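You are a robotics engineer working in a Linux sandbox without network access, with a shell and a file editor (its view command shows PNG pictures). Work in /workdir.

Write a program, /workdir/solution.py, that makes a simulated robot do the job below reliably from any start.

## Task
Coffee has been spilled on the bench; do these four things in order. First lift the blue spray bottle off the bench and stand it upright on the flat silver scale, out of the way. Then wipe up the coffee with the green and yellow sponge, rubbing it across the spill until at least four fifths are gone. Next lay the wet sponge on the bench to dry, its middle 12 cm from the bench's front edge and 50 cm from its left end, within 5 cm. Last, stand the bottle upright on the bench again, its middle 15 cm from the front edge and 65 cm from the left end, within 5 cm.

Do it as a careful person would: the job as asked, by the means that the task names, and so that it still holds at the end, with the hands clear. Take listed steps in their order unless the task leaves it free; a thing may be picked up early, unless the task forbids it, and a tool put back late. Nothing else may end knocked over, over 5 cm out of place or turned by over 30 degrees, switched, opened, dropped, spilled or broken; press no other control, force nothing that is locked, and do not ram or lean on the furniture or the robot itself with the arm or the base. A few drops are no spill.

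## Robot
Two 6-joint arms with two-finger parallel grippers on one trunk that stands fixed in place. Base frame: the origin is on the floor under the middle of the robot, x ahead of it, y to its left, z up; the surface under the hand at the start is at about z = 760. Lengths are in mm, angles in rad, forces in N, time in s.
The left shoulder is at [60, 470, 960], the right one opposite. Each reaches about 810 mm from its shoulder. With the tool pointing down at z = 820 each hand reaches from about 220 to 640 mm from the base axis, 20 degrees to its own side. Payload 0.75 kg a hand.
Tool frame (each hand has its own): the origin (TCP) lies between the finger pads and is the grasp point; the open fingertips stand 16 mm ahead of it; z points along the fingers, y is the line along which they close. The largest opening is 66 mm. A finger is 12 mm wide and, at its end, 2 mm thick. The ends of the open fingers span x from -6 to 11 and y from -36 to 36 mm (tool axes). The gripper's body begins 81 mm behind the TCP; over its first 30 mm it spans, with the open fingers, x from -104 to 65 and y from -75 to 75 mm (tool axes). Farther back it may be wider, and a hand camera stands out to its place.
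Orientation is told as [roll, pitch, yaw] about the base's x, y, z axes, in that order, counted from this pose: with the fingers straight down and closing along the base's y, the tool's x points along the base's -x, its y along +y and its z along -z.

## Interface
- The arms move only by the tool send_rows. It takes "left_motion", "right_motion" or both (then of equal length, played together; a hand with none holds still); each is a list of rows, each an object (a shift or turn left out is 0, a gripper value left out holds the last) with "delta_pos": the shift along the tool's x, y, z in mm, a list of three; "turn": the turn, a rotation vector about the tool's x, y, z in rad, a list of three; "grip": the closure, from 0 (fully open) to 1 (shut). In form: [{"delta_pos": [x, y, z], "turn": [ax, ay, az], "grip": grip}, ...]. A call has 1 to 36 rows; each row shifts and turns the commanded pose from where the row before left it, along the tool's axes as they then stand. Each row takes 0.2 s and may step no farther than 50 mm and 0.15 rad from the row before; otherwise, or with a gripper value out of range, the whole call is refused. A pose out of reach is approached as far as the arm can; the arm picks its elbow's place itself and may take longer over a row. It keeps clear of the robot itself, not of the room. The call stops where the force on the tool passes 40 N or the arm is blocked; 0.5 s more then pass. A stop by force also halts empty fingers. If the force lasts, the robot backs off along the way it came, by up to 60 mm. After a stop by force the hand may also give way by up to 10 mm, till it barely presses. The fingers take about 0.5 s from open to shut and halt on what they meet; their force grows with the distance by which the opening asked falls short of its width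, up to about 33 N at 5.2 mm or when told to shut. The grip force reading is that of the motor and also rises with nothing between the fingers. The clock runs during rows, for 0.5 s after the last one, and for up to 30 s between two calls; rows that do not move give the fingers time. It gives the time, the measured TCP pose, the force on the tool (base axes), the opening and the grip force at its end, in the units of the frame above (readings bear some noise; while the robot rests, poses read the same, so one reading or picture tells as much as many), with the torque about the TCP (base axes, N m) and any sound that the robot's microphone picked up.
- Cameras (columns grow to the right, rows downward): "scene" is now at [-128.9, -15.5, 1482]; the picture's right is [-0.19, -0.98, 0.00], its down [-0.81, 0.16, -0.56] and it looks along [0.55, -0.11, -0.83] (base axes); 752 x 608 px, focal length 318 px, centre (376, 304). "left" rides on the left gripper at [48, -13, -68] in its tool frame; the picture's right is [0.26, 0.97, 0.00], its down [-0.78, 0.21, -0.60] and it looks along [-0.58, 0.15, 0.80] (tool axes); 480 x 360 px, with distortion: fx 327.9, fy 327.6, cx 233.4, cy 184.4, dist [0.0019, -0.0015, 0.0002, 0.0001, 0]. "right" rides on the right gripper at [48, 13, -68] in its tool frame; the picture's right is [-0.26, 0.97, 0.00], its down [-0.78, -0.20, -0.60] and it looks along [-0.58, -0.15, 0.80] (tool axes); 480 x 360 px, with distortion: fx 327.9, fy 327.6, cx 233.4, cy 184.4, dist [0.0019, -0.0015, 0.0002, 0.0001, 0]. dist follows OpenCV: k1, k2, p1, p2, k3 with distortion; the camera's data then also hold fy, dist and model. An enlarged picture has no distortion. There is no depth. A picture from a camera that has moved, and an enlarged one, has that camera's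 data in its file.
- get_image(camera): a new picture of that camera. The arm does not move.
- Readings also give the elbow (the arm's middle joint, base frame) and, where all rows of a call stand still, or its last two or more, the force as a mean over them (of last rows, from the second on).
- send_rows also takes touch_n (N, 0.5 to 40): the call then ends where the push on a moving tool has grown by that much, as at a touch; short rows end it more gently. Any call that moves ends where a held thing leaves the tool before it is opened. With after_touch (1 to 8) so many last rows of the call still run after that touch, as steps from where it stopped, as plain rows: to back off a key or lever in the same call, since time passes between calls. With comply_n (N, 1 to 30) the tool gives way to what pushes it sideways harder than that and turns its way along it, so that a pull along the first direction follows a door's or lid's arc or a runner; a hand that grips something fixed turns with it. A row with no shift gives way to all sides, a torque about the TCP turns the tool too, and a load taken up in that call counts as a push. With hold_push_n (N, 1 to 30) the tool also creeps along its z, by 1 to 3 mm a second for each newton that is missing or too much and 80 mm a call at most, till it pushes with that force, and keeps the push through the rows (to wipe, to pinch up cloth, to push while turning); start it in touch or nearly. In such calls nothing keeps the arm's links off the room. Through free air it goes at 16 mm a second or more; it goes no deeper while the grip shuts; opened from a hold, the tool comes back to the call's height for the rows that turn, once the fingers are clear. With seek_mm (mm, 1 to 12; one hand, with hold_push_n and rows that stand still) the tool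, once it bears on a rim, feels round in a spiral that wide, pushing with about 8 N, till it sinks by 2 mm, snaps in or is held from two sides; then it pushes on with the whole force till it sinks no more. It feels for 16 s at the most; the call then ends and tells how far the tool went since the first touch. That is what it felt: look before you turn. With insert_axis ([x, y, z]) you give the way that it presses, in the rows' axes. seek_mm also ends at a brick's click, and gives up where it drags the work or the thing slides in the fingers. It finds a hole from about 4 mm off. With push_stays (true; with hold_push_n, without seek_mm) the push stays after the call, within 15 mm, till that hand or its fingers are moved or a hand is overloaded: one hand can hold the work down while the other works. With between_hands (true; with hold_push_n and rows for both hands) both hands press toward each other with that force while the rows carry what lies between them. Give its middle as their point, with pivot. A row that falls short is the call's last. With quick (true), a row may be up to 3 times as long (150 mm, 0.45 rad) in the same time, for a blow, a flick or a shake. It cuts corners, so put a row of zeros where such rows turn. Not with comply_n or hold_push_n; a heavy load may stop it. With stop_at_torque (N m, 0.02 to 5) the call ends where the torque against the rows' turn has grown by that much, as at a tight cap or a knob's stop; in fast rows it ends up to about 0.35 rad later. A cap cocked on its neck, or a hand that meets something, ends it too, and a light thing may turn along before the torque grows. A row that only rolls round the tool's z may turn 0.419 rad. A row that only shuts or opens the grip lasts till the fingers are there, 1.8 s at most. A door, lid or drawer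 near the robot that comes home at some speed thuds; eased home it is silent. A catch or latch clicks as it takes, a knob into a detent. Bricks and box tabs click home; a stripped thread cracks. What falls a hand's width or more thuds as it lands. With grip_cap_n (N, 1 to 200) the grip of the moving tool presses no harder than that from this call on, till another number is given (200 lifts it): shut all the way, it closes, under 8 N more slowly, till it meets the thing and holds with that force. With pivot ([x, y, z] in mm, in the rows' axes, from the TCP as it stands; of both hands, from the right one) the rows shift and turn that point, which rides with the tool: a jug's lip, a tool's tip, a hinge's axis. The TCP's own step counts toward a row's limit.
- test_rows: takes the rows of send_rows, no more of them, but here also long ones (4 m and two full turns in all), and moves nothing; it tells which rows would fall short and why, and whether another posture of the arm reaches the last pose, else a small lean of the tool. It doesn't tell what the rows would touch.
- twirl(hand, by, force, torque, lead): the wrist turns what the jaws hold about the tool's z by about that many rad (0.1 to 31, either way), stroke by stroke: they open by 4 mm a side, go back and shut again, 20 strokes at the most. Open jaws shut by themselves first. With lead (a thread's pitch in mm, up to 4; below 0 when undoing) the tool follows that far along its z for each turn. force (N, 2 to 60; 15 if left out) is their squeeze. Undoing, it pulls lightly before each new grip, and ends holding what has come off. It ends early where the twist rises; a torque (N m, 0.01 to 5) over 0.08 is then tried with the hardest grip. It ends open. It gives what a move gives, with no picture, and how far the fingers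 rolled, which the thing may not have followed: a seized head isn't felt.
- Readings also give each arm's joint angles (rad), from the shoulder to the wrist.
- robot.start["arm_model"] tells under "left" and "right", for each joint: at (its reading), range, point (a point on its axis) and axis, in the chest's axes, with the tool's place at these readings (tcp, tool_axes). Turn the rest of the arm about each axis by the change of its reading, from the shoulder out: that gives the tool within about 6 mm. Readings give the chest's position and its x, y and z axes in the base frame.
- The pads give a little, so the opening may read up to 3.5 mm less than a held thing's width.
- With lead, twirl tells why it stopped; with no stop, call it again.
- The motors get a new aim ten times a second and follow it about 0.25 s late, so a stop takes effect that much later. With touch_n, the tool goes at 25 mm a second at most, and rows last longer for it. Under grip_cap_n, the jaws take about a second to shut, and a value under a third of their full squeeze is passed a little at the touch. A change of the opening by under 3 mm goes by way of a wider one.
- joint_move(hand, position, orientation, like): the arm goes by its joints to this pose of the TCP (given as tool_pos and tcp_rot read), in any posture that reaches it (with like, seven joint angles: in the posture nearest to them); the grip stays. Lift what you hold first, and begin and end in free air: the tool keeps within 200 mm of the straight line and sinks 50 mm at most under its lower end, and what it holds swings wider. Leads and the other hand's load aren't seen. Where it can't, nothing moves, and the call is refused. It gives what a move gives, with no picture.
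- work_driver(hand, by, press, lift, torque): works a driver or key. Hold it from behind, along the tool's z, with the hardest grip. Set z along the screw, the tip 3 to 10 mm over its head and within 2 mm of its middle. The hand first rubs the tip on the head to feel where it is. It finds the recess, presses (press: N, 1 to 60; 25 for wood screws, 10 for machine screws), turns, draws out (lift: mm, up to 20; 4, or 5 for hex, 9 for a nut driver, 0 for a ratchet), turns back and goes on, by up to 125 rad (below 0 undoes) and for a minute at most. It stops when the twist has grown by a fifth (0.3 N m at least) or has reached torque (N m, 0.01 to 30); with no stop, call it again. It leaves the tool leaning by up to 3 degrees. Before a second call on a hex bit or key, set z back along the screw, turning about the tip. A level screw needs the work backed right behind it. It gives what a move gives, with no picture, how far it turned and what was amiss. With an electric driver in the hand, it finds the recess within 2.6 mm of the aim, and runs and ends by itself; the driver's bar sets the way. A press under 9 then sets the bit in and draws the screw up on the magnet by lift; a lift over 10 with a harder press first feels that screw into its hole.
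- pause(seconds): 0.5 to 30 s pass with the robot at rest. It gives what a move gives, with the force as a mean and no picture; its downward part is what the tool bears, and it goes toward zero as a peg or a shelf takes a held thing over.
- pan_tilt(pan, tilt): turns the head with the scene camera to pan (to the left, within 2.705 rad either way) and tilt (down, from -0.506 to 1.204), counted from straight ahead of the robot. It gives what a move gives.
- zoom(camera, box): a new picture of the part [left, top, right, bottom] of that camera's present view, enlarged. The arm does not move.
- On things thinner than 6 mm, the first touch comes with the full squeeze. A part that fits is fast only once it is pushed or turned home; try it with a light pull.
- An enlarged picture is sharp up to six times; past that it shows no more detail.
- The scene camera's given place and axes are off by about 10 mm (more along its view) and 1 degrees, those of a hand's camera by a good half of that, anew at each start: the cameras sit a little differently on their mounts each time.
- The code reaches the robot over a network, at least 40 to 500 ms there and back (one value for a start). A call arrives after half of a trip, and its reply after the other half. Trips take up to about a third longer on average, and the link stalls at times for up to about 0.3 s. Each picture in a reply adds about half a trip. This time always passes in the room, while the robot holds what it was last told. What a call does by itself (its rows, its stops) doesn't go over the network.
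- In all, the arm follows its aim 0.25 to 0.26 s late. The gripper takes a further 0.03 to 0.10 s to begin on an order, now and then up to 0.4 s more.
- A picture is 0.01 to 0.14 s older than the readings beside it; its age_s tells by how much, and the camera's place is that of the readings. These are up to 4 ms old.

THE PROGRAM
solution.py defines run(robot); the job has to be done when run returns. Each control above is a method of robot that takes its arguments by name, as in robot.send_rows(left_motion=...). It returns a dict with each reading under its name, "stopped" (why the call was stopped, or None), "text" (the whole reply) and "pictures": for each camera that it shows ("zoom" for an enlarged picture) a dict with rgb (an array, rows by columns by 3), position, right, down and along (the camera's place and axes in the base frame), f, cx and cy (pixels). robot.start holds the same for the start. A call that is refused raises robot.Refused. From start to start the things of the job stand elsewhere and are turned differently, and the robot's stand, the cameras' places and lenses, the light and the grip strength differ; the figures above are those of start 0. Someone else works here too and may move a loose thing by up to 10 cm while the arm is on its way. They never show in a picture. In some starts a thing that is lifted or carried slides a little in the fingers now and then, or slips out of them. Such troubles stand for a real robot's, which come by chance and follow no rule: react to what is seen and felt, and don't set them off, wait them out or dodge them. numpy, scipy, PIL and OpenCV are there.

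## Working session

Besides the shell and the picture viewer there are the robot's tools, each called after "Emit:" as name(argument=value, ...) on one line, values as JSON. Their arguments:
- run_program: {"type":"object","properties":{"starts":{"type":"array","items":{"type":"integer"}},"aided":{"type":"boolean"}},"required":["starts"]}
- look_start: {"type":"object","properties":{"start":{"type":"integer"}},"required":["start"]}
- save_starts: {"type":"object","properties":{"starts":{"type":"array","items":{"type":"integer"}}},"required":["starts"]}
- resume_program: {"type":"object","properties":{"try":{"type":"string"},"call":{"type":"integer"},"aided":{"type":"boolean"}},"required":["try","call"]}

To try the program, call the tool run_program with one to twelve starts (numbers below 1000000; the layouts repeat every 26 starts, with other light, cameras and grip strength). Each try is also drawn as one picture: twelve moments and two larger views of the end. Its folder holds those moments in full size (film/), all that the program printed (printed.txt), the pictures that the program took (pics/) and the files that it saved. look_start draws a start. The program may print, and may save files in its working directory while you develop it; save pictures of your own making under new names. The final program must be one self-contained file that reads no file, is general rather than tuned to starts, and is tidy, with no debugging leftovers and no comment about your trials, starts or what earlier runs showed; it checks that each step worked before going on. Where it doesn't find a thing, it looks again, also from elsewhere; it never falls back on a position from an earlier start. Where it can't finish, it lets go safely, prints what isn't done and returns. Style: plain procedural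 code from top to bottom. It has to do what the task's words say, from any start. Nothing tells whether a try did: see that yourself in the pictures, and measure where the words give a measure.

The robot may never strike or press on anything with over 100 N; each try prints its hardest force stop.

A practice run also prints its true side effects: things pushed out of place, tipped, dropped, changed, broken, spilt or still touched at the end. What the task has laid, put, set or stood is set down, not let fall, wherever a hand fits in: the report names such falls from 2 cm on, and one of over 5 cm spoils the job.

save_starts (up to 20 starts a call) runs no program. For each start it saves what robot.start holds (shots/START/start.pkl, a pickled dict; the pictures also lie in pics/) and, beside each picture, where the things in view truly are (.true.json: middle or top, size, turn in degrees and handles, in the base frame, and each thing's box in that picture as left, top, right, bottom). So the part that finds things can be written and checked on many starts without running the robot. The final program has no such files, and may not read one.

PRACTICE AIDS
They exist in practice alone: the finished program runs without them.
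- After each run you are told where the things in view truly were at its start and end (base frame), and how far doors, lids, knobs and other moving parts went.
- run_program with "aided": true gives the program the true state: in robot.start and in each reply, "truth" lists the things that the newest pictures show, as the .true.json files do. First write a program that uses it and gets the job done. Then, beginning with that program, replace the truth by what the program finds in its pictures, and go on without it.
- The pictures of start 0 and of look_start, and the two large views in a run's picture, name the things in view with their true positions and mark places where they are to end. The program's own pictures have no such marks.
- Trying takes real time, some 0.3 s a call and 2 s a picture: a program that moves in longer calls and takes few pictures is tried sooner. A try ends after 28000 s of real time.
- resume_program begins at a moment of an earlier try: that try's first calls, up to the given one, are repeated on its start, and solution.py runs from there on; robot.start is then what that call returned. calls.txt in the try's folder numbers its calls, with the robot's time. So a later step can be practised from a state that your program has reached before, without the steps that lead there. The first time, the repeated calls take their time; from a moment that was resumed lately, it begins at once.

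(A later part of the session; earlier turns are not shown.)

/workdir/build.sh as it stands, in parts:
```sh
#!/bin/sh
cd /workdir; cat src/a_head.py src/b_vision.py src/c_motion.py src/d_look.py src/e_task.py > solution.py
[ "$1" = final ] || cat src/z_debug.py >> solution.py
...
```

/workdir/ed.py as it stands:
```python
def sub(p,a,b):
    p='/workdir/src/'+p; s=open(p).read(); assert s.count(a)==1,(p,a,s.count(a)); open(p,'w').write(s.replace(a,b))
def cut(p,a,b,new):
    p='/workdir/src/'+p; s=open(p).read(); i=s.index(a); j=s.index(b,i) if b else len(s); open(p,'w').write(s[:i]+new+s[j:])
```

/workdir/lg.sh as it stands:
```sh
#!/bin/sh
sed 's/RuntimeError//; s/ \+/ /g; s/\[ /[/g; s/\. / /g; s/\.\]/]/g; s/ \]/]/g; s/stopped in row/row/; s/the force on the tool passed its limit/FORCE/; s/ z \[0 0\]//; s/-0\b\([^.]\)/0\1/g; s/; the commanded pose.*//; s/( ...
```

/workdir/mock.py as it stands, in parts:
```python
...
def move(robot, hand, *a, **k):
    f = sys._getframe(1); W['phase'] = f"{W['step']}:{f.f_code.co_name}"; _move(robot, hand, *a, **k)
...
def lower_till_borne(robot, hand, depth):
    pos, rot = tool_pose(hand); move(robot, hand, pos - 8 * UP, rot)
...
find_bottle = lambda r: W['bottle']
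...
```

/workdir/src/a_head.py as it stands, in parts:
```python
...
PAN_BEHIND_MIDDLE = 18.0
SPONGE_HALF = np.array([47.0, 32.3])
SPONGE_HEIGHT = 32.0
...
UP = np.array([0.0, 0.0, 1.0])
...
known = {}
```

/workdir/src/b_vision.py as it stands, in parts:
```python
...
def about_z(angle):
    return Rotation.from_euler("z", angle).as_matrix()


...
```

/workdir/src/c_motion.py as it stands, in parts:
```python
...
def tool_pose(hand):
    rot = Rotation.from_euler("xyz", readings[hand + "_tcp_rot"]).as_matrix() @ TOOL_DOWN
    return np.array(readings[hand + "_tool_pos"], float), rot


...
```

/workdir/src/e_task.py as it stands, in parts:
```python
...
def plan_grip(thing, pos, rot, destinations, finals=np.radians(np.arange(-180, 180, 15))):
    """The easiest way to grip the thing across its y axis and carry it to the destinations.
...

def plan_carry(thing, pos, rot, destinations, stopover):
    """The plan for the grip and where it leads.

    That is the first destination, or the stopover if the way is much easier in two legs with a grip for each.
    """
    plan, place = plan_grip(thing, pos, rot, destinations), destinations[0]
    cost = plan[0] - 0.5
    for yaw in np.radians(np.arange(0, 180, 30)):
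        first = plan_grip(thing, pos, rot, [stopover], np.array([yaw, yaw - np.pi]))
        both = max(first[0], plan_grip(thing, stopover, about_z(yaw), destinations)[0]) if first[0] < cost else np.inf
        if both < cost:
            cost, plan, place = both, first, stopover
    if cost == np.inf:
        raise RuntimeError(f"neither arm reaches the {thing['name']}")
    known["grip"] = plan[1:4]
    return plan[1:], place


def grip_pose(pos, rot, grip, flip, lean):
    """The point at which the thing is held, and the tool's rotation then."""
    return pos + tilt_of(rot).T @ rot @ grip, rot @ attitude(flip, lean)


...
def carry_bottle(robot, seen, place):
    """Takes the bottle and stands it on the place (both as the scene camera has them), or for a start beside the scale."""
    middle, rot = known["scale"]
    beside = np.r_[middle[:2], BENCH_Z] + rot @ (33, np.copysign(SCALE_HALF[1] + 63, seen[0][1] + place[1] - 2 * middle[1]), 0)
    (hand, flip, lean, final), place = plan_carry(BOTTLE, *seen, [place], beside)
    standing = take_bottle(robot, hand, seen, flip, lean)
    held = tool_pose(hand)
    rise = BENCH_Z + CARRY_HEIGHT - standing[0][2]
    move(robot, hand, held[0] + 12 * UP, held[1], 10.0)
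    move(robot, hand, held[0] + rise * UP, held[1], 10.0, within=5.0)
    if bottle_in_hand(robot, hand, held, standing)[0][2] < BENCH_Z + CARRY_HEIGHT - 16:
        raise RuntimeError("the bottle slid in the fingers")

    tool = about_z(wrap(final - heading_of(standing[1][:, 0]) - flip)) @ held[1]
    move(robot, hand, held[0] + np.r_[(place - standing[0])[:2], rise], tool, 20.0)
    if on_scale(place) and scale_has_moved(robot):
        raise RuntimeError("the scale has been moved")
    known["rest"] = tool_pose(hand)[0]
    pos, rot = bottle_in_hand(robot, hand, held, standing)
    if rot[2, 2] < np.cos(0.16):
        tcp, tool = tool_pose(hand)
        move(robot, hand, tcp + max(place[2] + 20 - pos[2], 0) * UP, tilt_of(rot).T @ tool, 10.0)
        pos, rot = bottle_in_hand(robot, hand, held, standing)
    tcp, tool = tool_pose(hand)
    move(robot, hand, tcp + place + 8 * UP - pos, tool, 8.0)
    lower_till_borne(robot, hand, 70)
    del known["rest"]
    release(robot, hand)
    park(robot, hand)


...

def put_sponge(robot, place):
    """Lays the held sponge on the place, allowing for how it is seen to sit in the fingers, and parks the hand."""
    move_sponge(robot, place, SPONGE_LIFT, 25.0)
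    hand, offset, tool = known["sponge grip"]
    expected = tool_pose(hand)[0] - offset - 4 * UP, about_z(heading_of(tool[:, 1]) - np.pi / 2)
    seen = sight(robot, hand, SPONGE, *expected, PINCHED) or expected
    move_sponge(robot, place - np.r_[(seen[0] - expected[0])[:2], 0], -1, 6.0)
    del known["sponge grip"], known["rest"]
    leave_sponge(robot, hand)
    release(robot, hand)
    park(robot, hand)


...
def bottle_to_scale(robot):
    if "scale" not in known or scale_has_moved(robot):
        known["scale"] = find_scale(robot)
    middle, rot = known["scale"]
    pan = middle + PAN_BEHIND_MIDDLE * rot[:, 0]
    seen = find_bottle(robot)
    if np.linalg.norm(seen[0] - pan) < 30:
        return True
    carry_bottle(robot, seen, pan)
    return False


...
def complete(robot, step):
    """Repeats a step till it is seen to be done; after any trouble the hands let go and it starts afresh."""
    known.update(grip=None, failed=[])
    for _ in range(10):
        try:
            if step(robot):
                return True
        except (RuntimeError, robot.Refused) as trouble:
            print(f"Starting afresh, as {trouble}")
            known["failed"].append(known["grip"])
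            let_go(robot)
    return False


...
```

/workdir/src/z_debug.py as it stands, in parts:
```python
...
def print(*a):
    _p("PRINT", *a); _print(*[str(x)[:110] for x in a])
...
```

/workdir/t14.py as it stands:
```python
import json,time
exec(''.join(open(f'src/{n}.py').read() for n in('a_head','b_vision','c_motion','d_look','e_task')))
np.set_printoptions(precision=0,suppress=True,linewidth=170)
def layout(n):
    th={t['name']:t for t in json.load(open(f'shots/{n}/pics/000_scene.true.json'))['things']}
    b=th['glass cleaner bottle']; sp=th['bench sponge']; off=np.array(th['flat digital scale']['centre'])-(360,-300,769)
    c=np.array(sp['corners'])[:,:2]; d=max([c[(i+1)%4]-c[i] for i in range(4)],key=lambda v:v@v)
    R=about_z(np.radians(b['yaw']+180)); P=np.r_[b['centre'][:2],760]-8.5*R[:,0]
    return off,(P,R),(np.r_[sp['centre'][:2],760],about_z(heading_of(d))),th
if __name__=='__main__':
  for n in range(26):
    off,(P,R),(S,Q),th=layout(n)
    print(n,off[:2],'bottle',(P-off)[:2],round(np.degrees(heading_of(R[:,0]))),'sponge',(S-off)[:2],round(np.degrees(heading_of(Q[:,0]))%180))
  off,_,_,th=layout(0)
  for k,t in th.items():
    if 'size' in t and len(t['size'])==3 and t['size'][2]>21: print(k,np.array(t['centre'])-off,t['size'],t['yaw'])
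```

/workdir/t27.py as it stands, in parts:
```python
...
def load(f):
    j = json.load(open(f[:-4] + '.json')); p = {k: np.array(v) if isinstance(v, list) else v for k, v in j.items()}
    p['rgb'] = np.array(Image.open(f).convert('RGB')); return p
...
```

View /tmp/e.png

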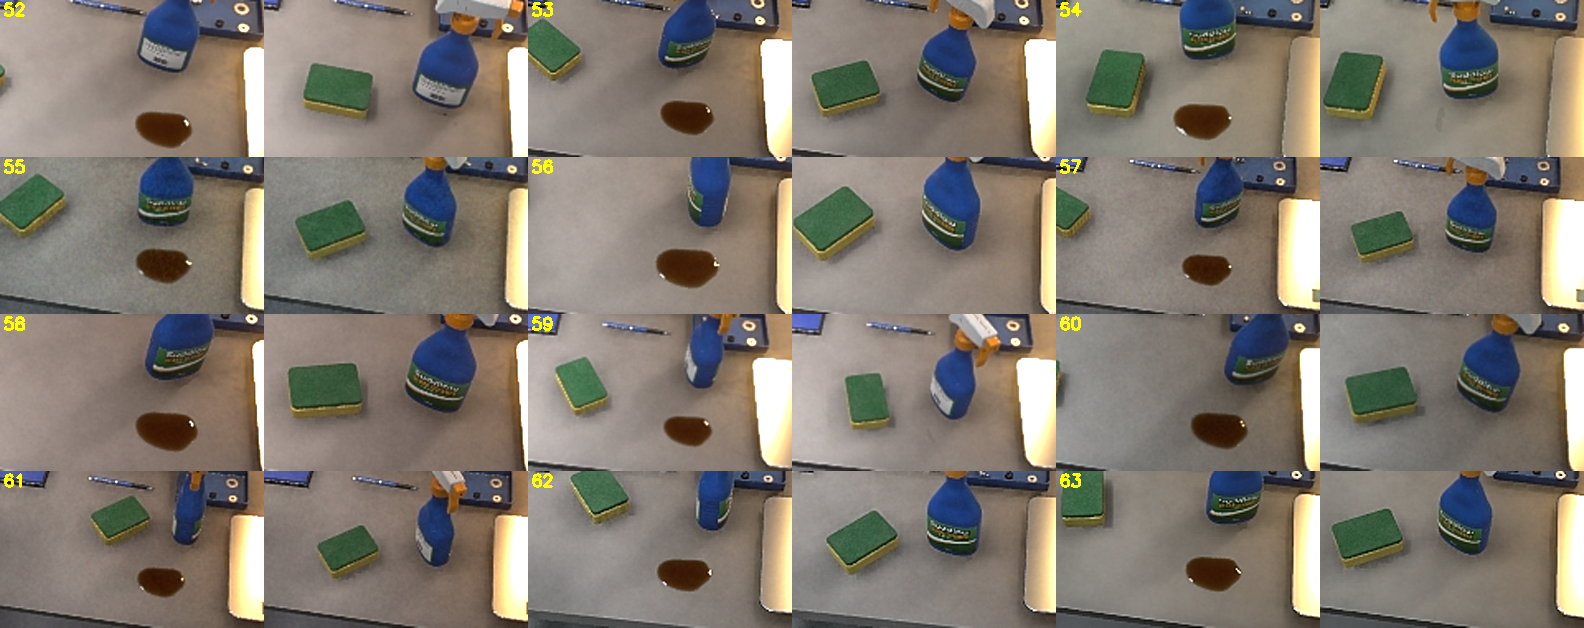

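```bash
cd /workdir && ./lg.sh 033_start63 | grep -v "scale_outl" | awk '/find_sponge/{s++} s==0 || s>=2' | cut -c1-150 | grep -v "^\[[0-9.]* c[0-9]*\] move . at \[3[01][0-9.]* -\?[45]" | head -80
```

```text
[4.3 c2] move r at [323.1 -145.7 1049.9] err [0.7 -0.1 -0.1] rot 0.2 w 510 F [-3 -3 -10] op 65.9
[9.8 c6] find_scale -> ([377.5 -195 778], <yaw 0.0>) 
[9.8 c8] find_bottle -> ([450.3 -14.9 760], <yaw 105.0>) fit0 q [91 80] 
[9.8 c8] plan_carry -> ((right, 0.00, 1.33, 1.83), [395.5 -195 778]) 
[19.3 c9] move r at [423.7 -163.8 1012.4] err [1 -1.5 -9.6] rot 1.5 w 498 F [-14 -11 -7] op 65.9
[19.3 c10] measure -> ([429.9 -21.1 757.7], <yaw 104.5 z [-0.3 0.9]>) d [-20.4 -6.2 -2.3] in tool [-121.4 20.6 87.2] fit1 q [85 67] 
[24.6 c11] move r at [434.7 -119.8 1019.6] err [-0.3 0.6 -0.1] rot 0.5 w 469 F [-16 -5 0] op 65.9
[26.9 c12] move r at [435.9 -119.4 924.5] err [0.9 1 1.6] rot 0.4 w 455 F [4 2 4] op 65.9
[26.9 c13] measure -> ([419.4 -14.3 758], <yaw 104.4 z [0.3 1.2]>) d [-10.5 6.8 0.2] in tool [-65.2 -10.7 92.2] fit2 q [78 45] 
[29.3 c14] move r at [439 -92.4 947.8] err [-0.2 -0.4 -1.8] rot 0.2 w 470 F [-2 -2 -7] op 65.9
[32.1 c15] move r at [419.8 -12.3 968.9] err [0.9 0.1 -0.1] rot 0.2 w 494 F [-14 -13 2] op 65.9
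[33.5 c16] set_grip -> 24.60 [420.4 -11.5 969.1] 29.3
[33.5 c17] sight -> ([451.4 -15 760], <yaw 104.4 z [0 0]>) d [32 -0.7 0] fit3 q [94 81] 
[34.8 c18] move r at [419.5 -13 969.4] err [-0.9 -1.5 -11.7] rot 1.2 w 495 F [2 1 -12] op 24.3
[36.9 c19] move r at [420.4 -11.8 1006.2] err [0 -0.3 -4.9] rot 0.6 w 501 F [5 4 -13] op 23.8
[36.9 c20] sight -> ([449 -1.1 797.3], <yaw 103.4 z [0.6 -4.1]>) d [-2.4 14.2 0.2] fit4 q [92 83] 
[39.9 c21] send RAISED ('the right arm was stopped: row 11 (right hand): the held thing left the tool
[39.9 c21] move RAISED ('the right arm was stopped: row 11 (right hand): the held thing left the tool
[39.9 c21] PRINT Starting afresh, as the right arm was stopped: row 11 (right hand): the held thing left the tool
[42.2 c22] set_grip -> 65.90 [384.7 -117 1026.2] 0.0
[43.2 c23] move r at [387.9 -115.7 1045] err [3.2 1.3 -5] rot 0.9 w 430 F [-2 -1 -8] op 65.9
[50.7 c24] let_go 
[50.7 c27] find_bottle -> ([438.3 -32.3 760], <yaw 102.4>) fit5 q [92 79] 
[50.7 c27] plan_carry -> ((right, 0.00, 1.16, 1.83), [395.5 -195 778]) 
[57.3 c28] move r at [361.9 -162.8 1017.3] err [0.5 -1.7 -4.7] rot 1.4 w 448 F [-10 -11 -4] op 65.9
[57.3 c29] measure -> ([420.3 -33.9 757.7], <yaw 102.3 z [-0.2 1.2]>) d [-18 -1.7 -2.3] in tool [-118.7 17.5 92.1] fit6 q [88 70] 
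[63.1 c30] move r at [422.8 -136.8 1020.8] err [0.3 1.3 1.1] rot 0.4 w 455 F [-15 -6 -2] op 65.9
[65.2 c31] move r at [423.4 -137 940.5] err [0.9 1.1 0.9] rot 0.7 w 437 F [4 1 5] op 65.9
[65.2 c32] measure -> ([408.7 -29.4 756.3], <yaw 102.2 z [0.4 1.8]>) d [-11.7 4.5 -1.4] in tool [-64.3 -9.5 89.7] fit7 q [87 54] 
[68.6 c33] move r at [426.7 -109.5 960.3] err [1 -0.9 -1.7] rot 0.4 w 453 F [6 1 -6] op 65.9
[71.5 c34] move r at [408.4 -28 967.2] err [0.1 -0.5 -0.1] rot 0.5 w 479 F [-14 -12 1] op 65.9
[72.9 c35] set_grip -> 24.00 [409.8 -27 967] 29.1
[72.9 c36] sight -> ([440.1 -31.4 760], <yaw 102.1 z [0 0]>) d [-0.6 -1.3 0] fit8 q [95 81] 
[74.2 c37] move r at [408.3 -28.4 966.8] err [-1.5 -1.4 -12.2] rot 1.2 w 481 F [0 1 -14] op 24.0
[76.2 c38] move r at [409 -27.2 1004.4] err [-0.8 -0.2 -4.6] rot 0.8 w 489 F [0 1 -16] op 24.0
[76.2 c39] sight -> ([437.6 -27 797.1], <yaw 101.3 z [0.4 -1.5]>) d [-1.7 4.5 -0.3] fit9 q [94 83] 
[79.9 c40] move r at [363.5 -189.8 1016.6] err [-1.7 0.8 7.6] rot 1.4 w 389 F [16 8 -9] op 24.0
[79.9 c42] sight -> ([398.3 -192 807], <yaw 104.8 z [-1.5 -2.1]>) d [4.6 2.2 -2.6] fit10 q [94 73] 
[82.5 c43] move r at [360.5 -193.4 995.8] err [-0.2 -0.6 0.2] rot 0.4 w 380 F [3 1 2] op 24.0
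[83.5 c44] move r at [360.1 -193.6 991.5] err [-0.4 -0.2 0.7] rot 0.1 w 378 F [4 1 1] op 24.0
[84.5 c45] move r at [361.2 -193.2 986.3] err [0.7 0.2 -0.2] rot 0.2 w 377 F [4 0 2] op 23.8
[85.6 c46] move r at [361.5 -192.4 985.9] err [1 1 4.6] rot 0.8 w 376 F [4 -1 6] op 23.8
[86.6 c47] move r at [361.2 -191.8 985.8] err [0.7 1.6 4.9] rot 0.9 w 375 F [1 1 10] op 23.8
[86.6 c47] lower_till_borne 
[87.8 c48] set_grip -> 65.60 [360.1 -192.8 979.7] 0.0
[89.7 c49] move r at [374.6 -252 1022.1] err [-1.1 0.4 2.5] rot 0.4 w 391 F [-1 2 -9] op 65.6
[90.7 c50] move r at [375 -253 1049.8] err [0.4 -1 -0.2] rot 0.1 w 402 F [-2 2 -9] op 65.6
[98.0 c54] find_bottle -> ([389.9 -192 778], <yaw 103.9>) fit11 q [92 65] 
[98.0 c56] find_spill -> <4026 mean [330.7 3.2 760]> 
[98.0 c57] coffee_left -> <4026 mean [330.7 3.2 760]> 
[169.7 c94] find_sponge -> ({..}, ([357 181.7 760], <yaw 120.0>)) fit18 q [100 90] 
[169.7 c96] find_bottle -> ([389.8 -192 778], <yaw 103.4>) fit19 q [92 65] 
[169.7 c96] plan_carry -> ((right, 0.00, 0.83, 1.05), [390 32 760]) 
[177.7 c97] move r at [336.6 -332.9 1037.8] err [-2.2 0.2 -2.2] rot 0.6 w 379 F [-10 -5 -6] op 65.6
[177.7 c98] measure -> ([371.7 -195.4 775.7], <yaw 101.2 z [0.2 0.8]>) d [-18 -3.4 -2.3] in tool [-117.8 14.5 95.9] fit20 q [84 69] 
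[181.7 c99] move r at [373 -299.3 1037.8] err [1.1 0.2 0.1] rot 0.2 w 405 F [-14 1 -4] op 65.6
[183.2 c100] move r at [372.5 -298.9 990] err [0.6 0.6 1.4] rot 0.3 w 382 F [3 -1 6] op 65.6
[183.2 c101] measure -> ([367.6 -193.4 774.7], <yaw 101.4 z [1.1 1.5]>) d [-4.2 2 -0.9] in tool [-65 -16 82.1] fit21 q [88 64] 
[185.6 c102] move r at [382.2 -267.8 1002.7] err [-0.6 -0.8 -1.5] rot 0.4 w 403 F [-14 -4 -2] op 65.6
[188.3 c103] move r at [368.5 -192.2 984.9] err [1.3 -0.7 -0.8] rot 0.5 w 402 F [-11 -5 -1] op 65.6
[189.7 c104] set_grip -> 23.80 [369.4 -190.8 984.9] 29.1
[189.7 c105] sight -> ([392.7 -191.6 778], <yaw 102.1 z [0 0]>) d [4.9 -5.7 0] fit22 q [93 68] 
[191.2 c106] move r at [367.8 -192.3 990.4] err [-1.6 -1.5 -6.5] rot 0.8 w 405 F [0 0 -16] op 23.8
[192.4 c107] move r at [368.4 -191.5 1008.8] err [-1 -0.7 -0.1] rot 0.5 w 413 F [0 0 -16] op 23.8
[192.4 c108] sight -> ([396.9 -195.6 801], <yaw 102.0 z [-1.1 0.6]>) d [5.2 -3.3 -0.9] fit23 q [92 73] 
[196.9 c109] move r at [367 34 1005.4] err [0.3 1.2 -3.5] rot 1.0 w 486 F [-10 -17 -9] op 23.8
[196.9 c110] sight -> ([384.5 36.4 796.9], <yaw 59.8 z [1.2 0.1]>) d [-5.7 3.2 -1.6] fit24 q [96 87] 
[199.2 c111] move r at [372.5 30.9 978.6] err [0 1.3 2.1] rot 0.3 w 476 F [2 3 2] op 23.8
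[200.2 c112] move r at [372.7 31.1 973.9] err [0.2 0.2 0.3] rot 0.0 w 475 F [1 4 2] op 23.8
[201.2 c113] move r at [372.8 31 970.7] err [0.3 0.1 1.8] rot 0.3 w 473 F [2 4 4] op 23.8
[202.3 c114] move r at [373.8 31.5 970.5] err [1.3 0.6 4.8] rot 0.9 w 472 F [3 6 8] op 23.8
[203.4 c115] move r at [373.7 31.6 970.5] err [1.2 0.7 5] rot 1.1 w 472 F [3 4 8] op 23.8
[203.4 c115] lower_till_borne 
[205.4 c116] set_grip -> 65.60 [374 31.3 970.5] 0.0
[207.3 c117] move r at [351.4 -5.5 1021.4] err [-0.9 0 -2.1] rot 0.9 w 453 F [9 16 -1] op 65.6
[208.3 c118] move r at [352.6 -7.3 1049.2] err [1.2 -1.8 -0.8] rot 0.6 w 466 F [1 -2 -8] op 65.6
[214.0 c121] find_bottle -> ([391.8 33.6 760], <yaw 57.2>) fit25 q [89 84] 
[214.0 c123] find_sponge -> ({..}, ([357 181.9 760], <yaw 120.0>)) fit26 q [100 90] 
[214.0 c123] PRINT All four steps are done.
```

```bash
cd /workdir && ./lg.sh 033_start61 | grep -B9 -A14 "PRINT Start" | cut -c1-150; echo;  ./lg.sh 033_start53 | grep -B10 -A16 "PRINT Start" | cut -c1-150; sed -n 1,200p mock.py
```

```text
[157.3 c82] move r at [304.2 -167.1 1002.1] err [-0.7 0.6 -0.1] rot 0.1 w 386 F [0 1 6] op 65.7
[157.3 c83] measure -> ([400.9 -193.7 778.9], <yaw 178.3 z [-1 -1.9]>) d [-5.2 -0.3 2.1] in tool [-66.3 -21.4 74.2] fit16 q [91 82] 
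[160.6 c84] move r at [326.4 -191.9 1016.7] err [-0.3 0.6 1.1] rot 0.2 w 376 F [5 13 1] op 65.7
[163.4 c85] move r at [398.8 -193.1 988.1] err [-0.1 0.6 -1.8] rot 0.3 w 394 F [-8 -10 -1] op 65.7
[164.8 c86] set_grip -> 23.80 [400 -192.6 987.5] 32.8
[164.8 c87] sight -> ([401.5 -205.6 778], <yaw 178.3 z [0 0]>) d [-7.6 -14.4 0] fit17 q [95 68] 
[166.5 c88] move r at [398.3 -194.5 991] err [-1.7 -1.9 -8.5] rot 1.2 w 398 F [2 3 -16] op 23.8
[171.7 c92] move r at [401.3 -192.5 1018.3] err [1.3 0.1 6.8] rot 1.2 w 407 F [-2 -4 17] op 23.8
[171.7 c93] sight -> ([401.6 -206.3 783.1], <yaw 177.0 z [-0.4 1.1]>) d [-1.2 -0.8 -25.7] fit18 q [96 67] 
[171.7 c93] PRINT Starting afresh, as the bottle slid in the fingers
[173.8 c94] move r at [400.1 -192.5 1018.7] err [0.1 0.1 0.4] rot 0.4 w 408 F [7 7 12] op 23.8
[174.9 c95] move r at [400.9 -191.2 1018] err [0.8 1.3 4.3] rot 0.7 w 407 F [2 1 24] op 23.8
[176.1 c96] move r at [401.4 -190.9 1016.1] err [1.3 1.6 3.1] rot 0.9 w 405 F [2 7 29] op 23.8
[176.1 c96] lower_till_borne 
[177.5 c97] set_grip -> 66.00 [394.4 -194 987.6] 0.1
[179.3 c98] move r at [360.2 -193.6 1045.8] err [-1.3 0 1.1] rot 0.5 w 414 F [2 2 -8] op 66.0
[183.3 c99] move r at [311.8 -499.2 1067.1] err [1.8 0.8 -2.9] rot 1.5 w 399 F [-11 3 -8] op 66.0
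[183.3 c99] let_go 
[183.3 c101] find_bottle -> ([403.1 -203.6 778], <yaw 175.5>) fit19 q [89 69] 
[183.3 c101] plan_carry -> ((right, 3.14, 0.83, 0.52), [379.5 -13.2 760]) 
[189.5 c102] move r at [284.8 -297.9 1037.8] err [0.1 -2.3 -2.2] rot 1.2 w 350 F [0 -2 6] op 66.0
[189.5 c103] measure -> ([406.2 -193.1 776.4], <yaw 175.4 z [-0.5 -0.3]>) d [3 10.5 -1.6] in tool [-136.6 10 100.1] fit20 q [92 66] 
[194.6 c104] move r at [301.3 -163.5 1039.6] err [-0.7 1 1.2] rot 0.5 w 393 F [-3 -12 -2] op 66.0
[196.2 c105] move r at [301.5 -164.4 986.9] err [-0.5 0.1 -0.2] rot 0.2 w 368 F [-1 0 5] op 66.0

[71.7 c40] find_sponge -> ({..}, ([388.8 138.2 760], <yaw 52.8>)) fit7 q [100 94] 
[71.7 c40] plan_carry -> ((left, 3.14, 0.70, -1.57), [337.3 -95.3 760]) 
[89.8 c41] move l at [445.5 238 1041.3] err [4.1 0.4 -8.7] rot 1.2 w 537 F [-22 6 -8] op 65.9
[94.3 c42] move l at [450 231.2 854.8] err [0.1 -1.2 0.9] rot 0.5 w 491 F [3 0 6] op 65.9
[94.3 c43] measure -> ([382 133 761.1], <yaw 48.3 z [-1.3 1.5]>) d [-6.9 -5.2 1.1] in tool [-51.7 6.4 123.9] fit8 q [86 92] 
[99.5 c44] move l at [396.3 133.5 830.9] err [0.2 1.3 -1.5] rot 0.4 w 525 F [-19 11 4] op 65.9
[99.5 c45] measure -> ([392.2 125.5 761.3], <yaw 47.2 z [-1.4 1.7]>) d [10.2 -7.5 0.2] in tool [16.3 11.8 33] fit9 q [99 0] 
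[102.5 c46] move l at [406.7 124 828] err [0.5 -0.5 -0.7] rot 0.4 w 541 F [-21 13 3] op 65.9
[104.8 c47] move l at [405.9 123.8 808.6] err [-0.3 -0.7 0.9] rot 0.2 w 541 F [2 -3 4] op 65.9
[110.5 c49] measure -> ([376.3 140.7 761.2], <yaw 41.3 z [-3.4 2.4]>) d [-0.5 0.9 0.7] in tool [-3.3 -3 7.8] fit10 q [73 93] 
[110.5 c49] PRINT Starting afresh, as the fingers are not round the sponge
[113.1 c50] set_grip -> 65.90 [383.5 144.5 797.5] 0.1
[116.2 c51] move l at [382.5 146.9 833.3] err [-1 2.4 -6.2] rot 0.7 w 465 F [-3 0 -9] op 65.9
[116.2 c52] sponge_clings -> False fit11 q [98 0] truth None
[118.7 c53] set_grip -> 65.90 [383.6 146.5 834.6] 0.1
[120.8 c54] move l at [405.5 176 888.4] err [-2 0.9 -1.6] rot 0.3 w 479 F [-2 0 -9] op 65.9
[124.9 c55] move l at [407.4 176.8 1051.6] err [1.9 0.8 1.6] rot 0.3 w 531 F [-2 0 -9] op 65.9
[132.8 c56] move l at [306.5 450.4 1073] err [-3.5 0.4 3] rot 1.2 w 397 F [13 -2 4] op 65.9
[132.8 c56] let_go 
[132.8 c57] coffee_left -> <3643 mean [303.4 -100.9 760]> 
[132.8 c59] find_sponge -> ({..}, ([379.2 148.4 760], <yaw 52.4>)) fit12 q [100 94] 
[132.8 c59] plan_carry -> ((left, 3.14, 0.61, -1.31), [337.3 -95.3 760]) 
[144.5 c60] move l at [433.2 219.7 1042.6] err [2.9 1.3 -7.4] rot 1.3 w 534 F [-16 6 -5] op 65.9
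[148.8 c61] move l at [430.2 216.7 865.4] err [-0.1 -1.7 1.2] rot 0.4 w 475 F [4 -1 6] op 65.9
[148.8 c62] measure -> ([376.6 145.8 761.1], <yaw 45.7 z [-0.8 1.6]>) d [-2.5 -2.6 1.1] in tool [-30.8 1.2 110.3] fit13 q [98 92] 
[153.1 c63] move l at [392.3 145.5 830.9] err [2.2 2.1 -2.1] rot 0.7 w 521 F [-18 10 3] op 65.9
[153.1 c64] measure -> ([386.2 142.3 763.2], <yaw 45.1 z [-0.6 2.1]>) d [9.5 -3.4 2] in tool [14.7 7.3 32.5] fit14 q [100 39] 
"""kinematic mock: vision replaced by truth, joints tracked through all rows"""
import pickle, sys
exec(open('t14.py').read().split("if __name__")[0])
np.set_printoptions(precision=2, suppress=True, linewidth=200)
W = {}
def set_readings(hand, joints):
    pos, rot, _ = forward(hand, joints)
    readings[hand + '_joint angles'] = joints; readings[hand + '_tool_pos'] = pos
    readings[hand + '_tcp_rot'] = Rotation.from_matrix(rot @ TOOL_DOWN).as_euler('xyz')
    if W.get('held') and W['held'][0] == hand:
        _, name, p, R = W['held']; W[name] = (pos + rot @ p, rot @ R)
def follow(robot, hand, poses):
    j = np.array(readings[hand + '_joint angles']); rng = np.array(known['arms'][hand]['range'])
    for a, b in zip(poses, poses[1:]):
        j0 = j
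        for s in (0.25, 0.5, 0.75, 1): j = np.clip(joints_for(hand, between(a, b, s), j), rng[:, 0], rng[:, 1])
        ph = W['phase']
        for key, v in (('bend', -j[5]), ('roll', max(abs(j[4]), abs(j[6]))), ('rate', abs(j - j0).max()), ('w', np.linalg.norm(wrist_from_shoulder(hand, *b)))):
            if v > W['ext'].get(key, (-9,))[0]: W['ext'][key] = (v, ph)
        W['rows'] += 1
    set_readings(hand, j)
_move = move
def move(robot, hand, *a, **k):
    f = sys._getframe(1); W['phase'] = f"{W['step']}:{f.f_code.co_name}"; _move(robot, hand, *a, **k)
def set_grip(robot, hand, closure, **o):
    pos, rot = tool_pose(hand); name = 'sponge' if pos[2] < 900 else 'bottle'
    if closure: W['held'] = (hand, name, (W[name][0] - pos) @ rot, rot.T @ W[name][1]); readings[hand + '_opening'] = 24 if name == 'bottle' else 48
    else:
        if W.get('held'):
            n = W['held'][1]; p, R = W[n]; W[n] = (np.r_[p[:2], SCALE_TOP_Z if n == 'bottle' and on_scale(p) else BENCH_Z], tilt_of(R).T @ R)
        W['held'] = None; readings[hand + '_opening'] = 66
    return readings[hand + '_opening']
def lower_till_borne(robot, hand, depth):
    pos, rot = tool_pose(hand); move(robot, hand, pos - 8 * UP, rot)
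def measure(robot, hand, thing, pos, rot, spread):
    if spread is NUDGED: W['sponge'] = (pos, rot)
    return W[thing['name']]
sight = lambda r, h, thing, *a: W[thing['name']]; scale_has_moved = lambda r: False
sponge_clings = lambda *a: False
find_bottle = lambda r: W['bottle']
find_sponge = lambda r: (SPONGE, W['sponge'])
find_bench = lambda r: (W['off'] + (220, 550, 760), np.eye(3))
find_scale = lambda r: (W['off'] + (360, -300, 778), np.eye(3))
def find_spill(r):
    g = grid((-35, 35), (-32, 32), 2.0, 0).reshape(-1, 3); return g[np.linalg.norm(g, axis=1) < 34] + W['off'] + (310, -100, 760)
coffee_left = lambda r, s: s[:0] if known['wipes'] else s
_complete = complete
def complete(robot, step): W['step'] = step.__name__[:10]; return _complete(robot, step)
_plan = plan_carry
def plan_carry(thing, pos, rot, ds, stop):
    t = time.time(); r = _plan(thing, pos, rot, ds, stop); t = time.time() - t
    c = plan_grip(thing, pos, rot, [stop] if r[1] is stop else ds, np.array([r[0][3]]))[0]
    W['plans'].append(f"{'S' * (thing is SPONGE)}{r[0][0][0]}{c:.1f}/{np.degrees(r[0][2]):.0f}{'*' * (r[1] is stop)}"); W['t'] = max(W.get('t', 0), t); return r
class Robot:
    class Refused(Exception): pass
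    def joint_move(s, hand, position, orientation, like):
        j = np.array(like); a = forward(hand, j)[:2]; b = np.array(position), Rotation.from_euler('xyz', orientation).as_matrix() @ TOOL_DOWN
        for sh in np.linspace(0, 1, 30): j = joints_for(hand, between(a, b, sh), j)
        set_readings(hand, j); W['plans'].append('JM'); return {}
def trial(job):
    n, seed = job; rs = np.random.RandomState(seed); out = []
    off, B, S, th = layout(n)
    def jig(pose, amp):
        a = rs.uniform(0, 7); return pose[0] + rs.uniform(0.3, 1) * amp * np.array([np.cos(a), np.sin(a), 0]), about_z(rs.uniform(-0.3, 0.3)) @ pose[1]
    if seed: B, S = jig(B, AMP), jig(S, AMP)
    W.clear(); W.update(off=off, bottle=B, sponge=S, ext={}, plans=[], rows=0, phase='')
    r = Robot(); r.start = pickle.load(open(f'shots/{n}/start.pkl', 'rb'))
    globals()['print'] = lambda s: out.append(s[-42:]); t = time.time()
    run(r); del globals()['print']
    e = W['ext']; flag = e['bend'][0] > -0.2 or e['roll'][0] > 2.7 or e['rate'][0] > 0.3 or len(out) > 1
    return flag, f"{n}/{seed} {' '.join(W['plans'])} | " + ' '.join(f"{k} {v[0]:.2f} {v[1] if c else ''}" for (k, v), c in zip(e.items(), (e['bend'][0] > -0.2, e['roll'][0] > 2.7, e['rate'][0] > 0.3, e['w'][0] > 580))) + f" rows {W['rows']} t{W.get('t', 0):.0f} {out[:-1][:3] + [x for x in out[-1:] if 'are done' not in x]}"
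AMP = float(sys.argv[2]) if len(sys.argv) > 2 else 0
if __name__ == '__main__':
    from multiprocessing import Pool
    seeds = range(1, int(sys.argv[1]) + 1) if int(sys.argv[1]) else [0]
    with Pool(2) as p: res = p.map(trial, [(n, s and s * 100 + n) for s in seeds for n in range(26)], 1)
    for flag, txt in res:
        if flag or not int(sys.argv[1]): print(txt)
    print(sum(f for f, _ in res), 'flagged of', len(res))
```

```bash
cd /workdir && cat > t40.py <<'E'
import re, glob, json, numpy as np
np.set_printoptions(precision=0, suppress=True, linewidth=200)
vec = lambda s: np.array(s.split(), float)
def truth(n, name):
    for m in [n % 26] + [k for k in range(100, 120) if k % 26 == n % 26]:
        for f in glob.glob(f'shots/{m}/pics/*.true.json'):
            tr = json.load(open(f)); tr = tr if isinstance(tr, list) else tr.get('things', tr)
            for t in tr:
                if t['name'] == name: return np.array(t['centre'][:2])
for run in sorted(glob.glob('runs/0[1234]*')):
    try: log = open(run + '/log.txt').read()
    except: continue
    n = int(run.split('start')[1])
    s = re.search(r'find_sponge -> .*?\[(.*?)\]', log); b = re.search(r'find_bottle -> .*?\[(.*?)\]', log); m = re.search(r'measure -> .*?\[(.*?)\]', log)
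    if not (s and b and m): continue
    ds = vec(s.group(1))[:2] - truth(n, 'bench sponge'); db = vec(b.group(1))[:2] - truth(n, 'glass cleaner bottle'); dm = vec(m.group(1))[:2] - truth(n, 'glass cleaner bottle')
    if np.linalg.norm(ds - db) > 22 or np.linalg.norm(dm) > 25: print(run, ds, db, dm)
E
python3 t40.py; OMP_NUM_THREADS=1 python3 mock.py 0 | grep -v "\[\]$"
```

```text
runs/019_start13 [15.  8.] [23. -2.] [  4. -26.]
runs/028_start6 [ 7. -6.] [  9. -19.] [-10. -26.]
runs/029_start34 [11. -8.] [ 28. -27.] [ 7. -6.]
runs/031_start34 [11. -8.] [ 28. -27.] [ 6. -7.]
runs/033_start58 [-0. -6.] [  1. -12.] [-11. -24.]
1 flagged of 26
```

```bash
cd /workdir && python3 - <<'E'
from ed import *
cut('e_task.py','def plan_carry(','def grip_pose(','''def plan_carry(thing, pos, rot, destinations, stopover):
    """The plan for the grip and where it leads.

    That is the first destination, or the stopover if the way is much easier in two legs with a grip for each.
    """
    plan, place = plan_grip(thing, pos, rot, destinations), destinations[0]
    limit, least = plan[0] - 0.5 * 4 ** known["stopovers"], np.inf
    for yaw in np.radians(np.arange(0, 180, 30)):
        first = plan_grip(thing, pos, rot, [stopover], np.array([yaw, yaw - np.pi]))
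        second = plan_grip(thing, stopover, about_z(yaw), destinations) if first[0] < limit else (np.inf,)
        if second[0] < limit and first[0] + second[0] < least:
            least, plan, place = first[0] + second[0], first, stopover
    if plan[0] == np.inf:
        raise RuntimeError(f"neither arm reaches the {thing['name']}")
    known["grip"] = plan[1:4]
    return plan[1:], place


''')
sub('e_task.py','''    move(robot, hand, held[0] + 12 * UP, held[1], 10.0)
    move(robot, hand, held[0] + rise * UP, held[1], 10.0, within=5.0)
''','''    for height in (12, rise, rise):
        if tool_pose(hand)[0][2] < held[0][2] + height - 5:
            move(robot, hand, held[0] + height * UP, held[1], 10.0)
''')
sub('e_task.py','''    move(robot, hand, tcp + place + 8 * UP - pos, tool, 8.0)
    lower_till_borne(robot, hand, 70)
    del known["rest"]
''','''    move(robot, hand, tcp + place + 8 * UP - pos - rot @ BOTTLE_MIDDLE, tool, 8.0)
    lower_till_borne(robot, hand, 70)
    del known["rest"]
    known["stopovers"] += place is beside
''')
sub('e_task.py','''        put_sponge(robot, place)
    raise''','''        put_sponge(robot, place)
        known["stopovers"] += 1
    raise''')
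sub('e_task.py','''    known.update(grip=None, failed=[])''','''    known.update(grip=None, failed=[], stopovers=0)''')
sub('e_task.py','''    seen = find_bottle(robot)
    if np.linalg.norm(seen[0] - place) < 25:''','''    seen = find_bottle(robot)
    if np.linalg.norm(seen[0] + seen[1] @ BOTTLE_MIDDLE - place) < 22:''')
sub('a_head.py','''SPONGE_HALF = ''','''BOTTLE_MIDDLE = np.array([5.0, 0.0, 0.0])
SPONGE_HALF = ''')
E
./build.sh; OMP_NUM_THREADS=1 python3 mock.py 0 | cut -c1-150; sed -n 1,12p t14.py | cut -c1-150
```

```text
0/0 r0.3/38 Sl0.2/0* Sl1.0/35 r0.2/19 | bend -0.26  roll 1.82  rate 0.18  w 549.66  rows 627 t3 []
1/0 r0.7/67 Sl1.0/35 r0.2/19 | bend -0.26  roll 2.21  rate 0.19  w 536.20  rows 523 t3 []
2/0 l0.8/57 Sl0.0/0 r0.7/57 | bend -0.35  roll 2.04  rate 0.23  w 571.73  rows 480 t1 []
3/0 r0.6/67 Sl0.4/15 r0.3/38 | bend -0.41  roll 2.15  rate 0.17  w 550.29  rows 492 t0 []
4/0 r0.5/57 Sl0.4/15 r0.4/38 | bend -0.45  roll 1.86  rate 0.20  w 528.34  rows 465 t1 []
5/0 l0.5/48* r0.8/67 Sl0.4/20 r0.4/38 | bend -0.23  roll 2.15  rate 0.18  w 541.85  rows 634 t1 []
6/0 r0.5/57 Sl1.1/35 r0.2/19 | bend -0.26  roll 2.33  rate 0.22  w 536.26  rows 513 t2 []
7/0 r0.3/29 Sl1.0/35 r0.2/19 | bend -0.26  roll 2.56  rate 0.17  w 540.68  rows 480 t3 []
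8/0 r0.5/48 Sl1.0/35 r0.2/19 | bend -0.26  roll 2.26  rate 0.16  w 549.76  rows 503 t2 []
9/0 r0.6/67 Sl0.3/15 r0.4/38 | bend -0.45  roll 2.13  rate 0.21  w 511.91  rows 450 t0 []
10/0 l1.0/76* r0.8/76 Sl0.4/15 r0.6/57 | bend -0.28  roll 2.26  rate 0.20  w 545.04  rows 628 t1 []
11/0 r0.8/76 Sl0.4/15 r0.4/38 | bend -0.29  roll 2.23  rate 0.18  w 514.34  rows 496 t0 []
12/0 r0.3/29 Sl1.1/35 r0.2/19 | bend -0.26  roll 2.33  rate 0.20  w 563.39  rows 513 t2 []
13/0 l0.5/48* r0.4/48 Sl0.2/5 r0.4/48 | bend -0.38  roll 2.01  rate 0.20  w 532.22  rows 610 t1 []
14/0 r0.3/38 Sl0.7/25 r0.3/29 | bend -0.25  roll 2.02  rate 0.16  w 530.99  rows 475 t1 []
15/0 l1.0/76* r0.6/67 Sl0.3/15 r0.6/67 | bend -0.43  roll 2.24  rate 0.19  w 552.94  rows 614 t1 []
16/0 r0.5/57 Sl0.4/20 r0.3/38 | bend -0.40  roll 1.94  rate 0.17  w 528.18  rows 498 t0 []
17/0 r0.3/29 Sl1.1/35 r0.2/19 | bend -0.26  roll 2.19  rate 0.30 wipe_spill:move_sponge w 531.25  rows 485 t1 []
18/0 l0.8/76* r0.6/67 Sl0.3/15 r0.6/67 | bend -0.44  roll 2.24  rate 0.19  w 561.12  rows 641 t1 []
19/0 r1.4/67 Sl0.4/15 r0.7/48 | bend -0.32  roll 2.44  rate 0.25  w 542.10  rows 525 t0 []
20/0 r0.4/48 Sl0.4/15 r0.3/38 | bend -0.45  roll 1.68  rate 0.18  w 530.08  rows 498 t0 []
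21/0 r0.5/48 Sl0.4/15 r0.3/38 | bend -0.32  roll 1.60  rate 0.19  w 527.71  rows 493 t0 []
22/0 r0.7/67 Sl0.6/25 r0.3/29 | bend -0.35  roll 2.19  rate 0.14  w 537.85  rows 513 t1 []
23/0 l0.5/48* r0.8/67 Sl0.3/20 r0.4/38 | bend -0.26  roll 2.15  rate 0.18  w 545.15  rows 619 t1 []
24/0 r0.5/57 Sl0.4/20 r0.3/38 | bend -0.40  roll 1.96  rate 0.18  w 539.54  rows 505 t0 []
25/0 l0.6/67* r0.5/57 Sl0.2/5 r0.4/48 | bend -0.40  roll 2.13  rate 0.18  w 551.25  rows 600 t1 []
1 flagged of 26
import json,time
exec(''.join(open(f'src/{n}.py').read() for n in('a_head','b_vision','c_motion','d_look','e_task')))
np.set_printoptions(precision=0,suppress=True,linewidth=170)
def layout(n):
    th={t['name']:t for t in json.load(open(f'shots/{n}/pics/000_scene.true.json'))['things']}
    b=th['glass cleaner bottle']; sp=th['bench sponge']; off=np.array(th['flat digital scale']['centre'])-(360,-300,769)
    c=np.array(sp['corners'])[:,:2]; d=max([c[(i+1)%4]-c[i] for i in range(4)],key=lambda v:v@v)
    R=about_z(np.radians(b['yaw']+180)); P=np.r_[b['centre'][:2],760]-8.5*R[:,0]
    return off,(P,R),(np.r_[sp['centre'][:2],760],about_z(heading_of(d))),th
if __name__=='__main__':
  for n in range(26):
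    off,(P,R),(S,Q),th=layout(n)
```

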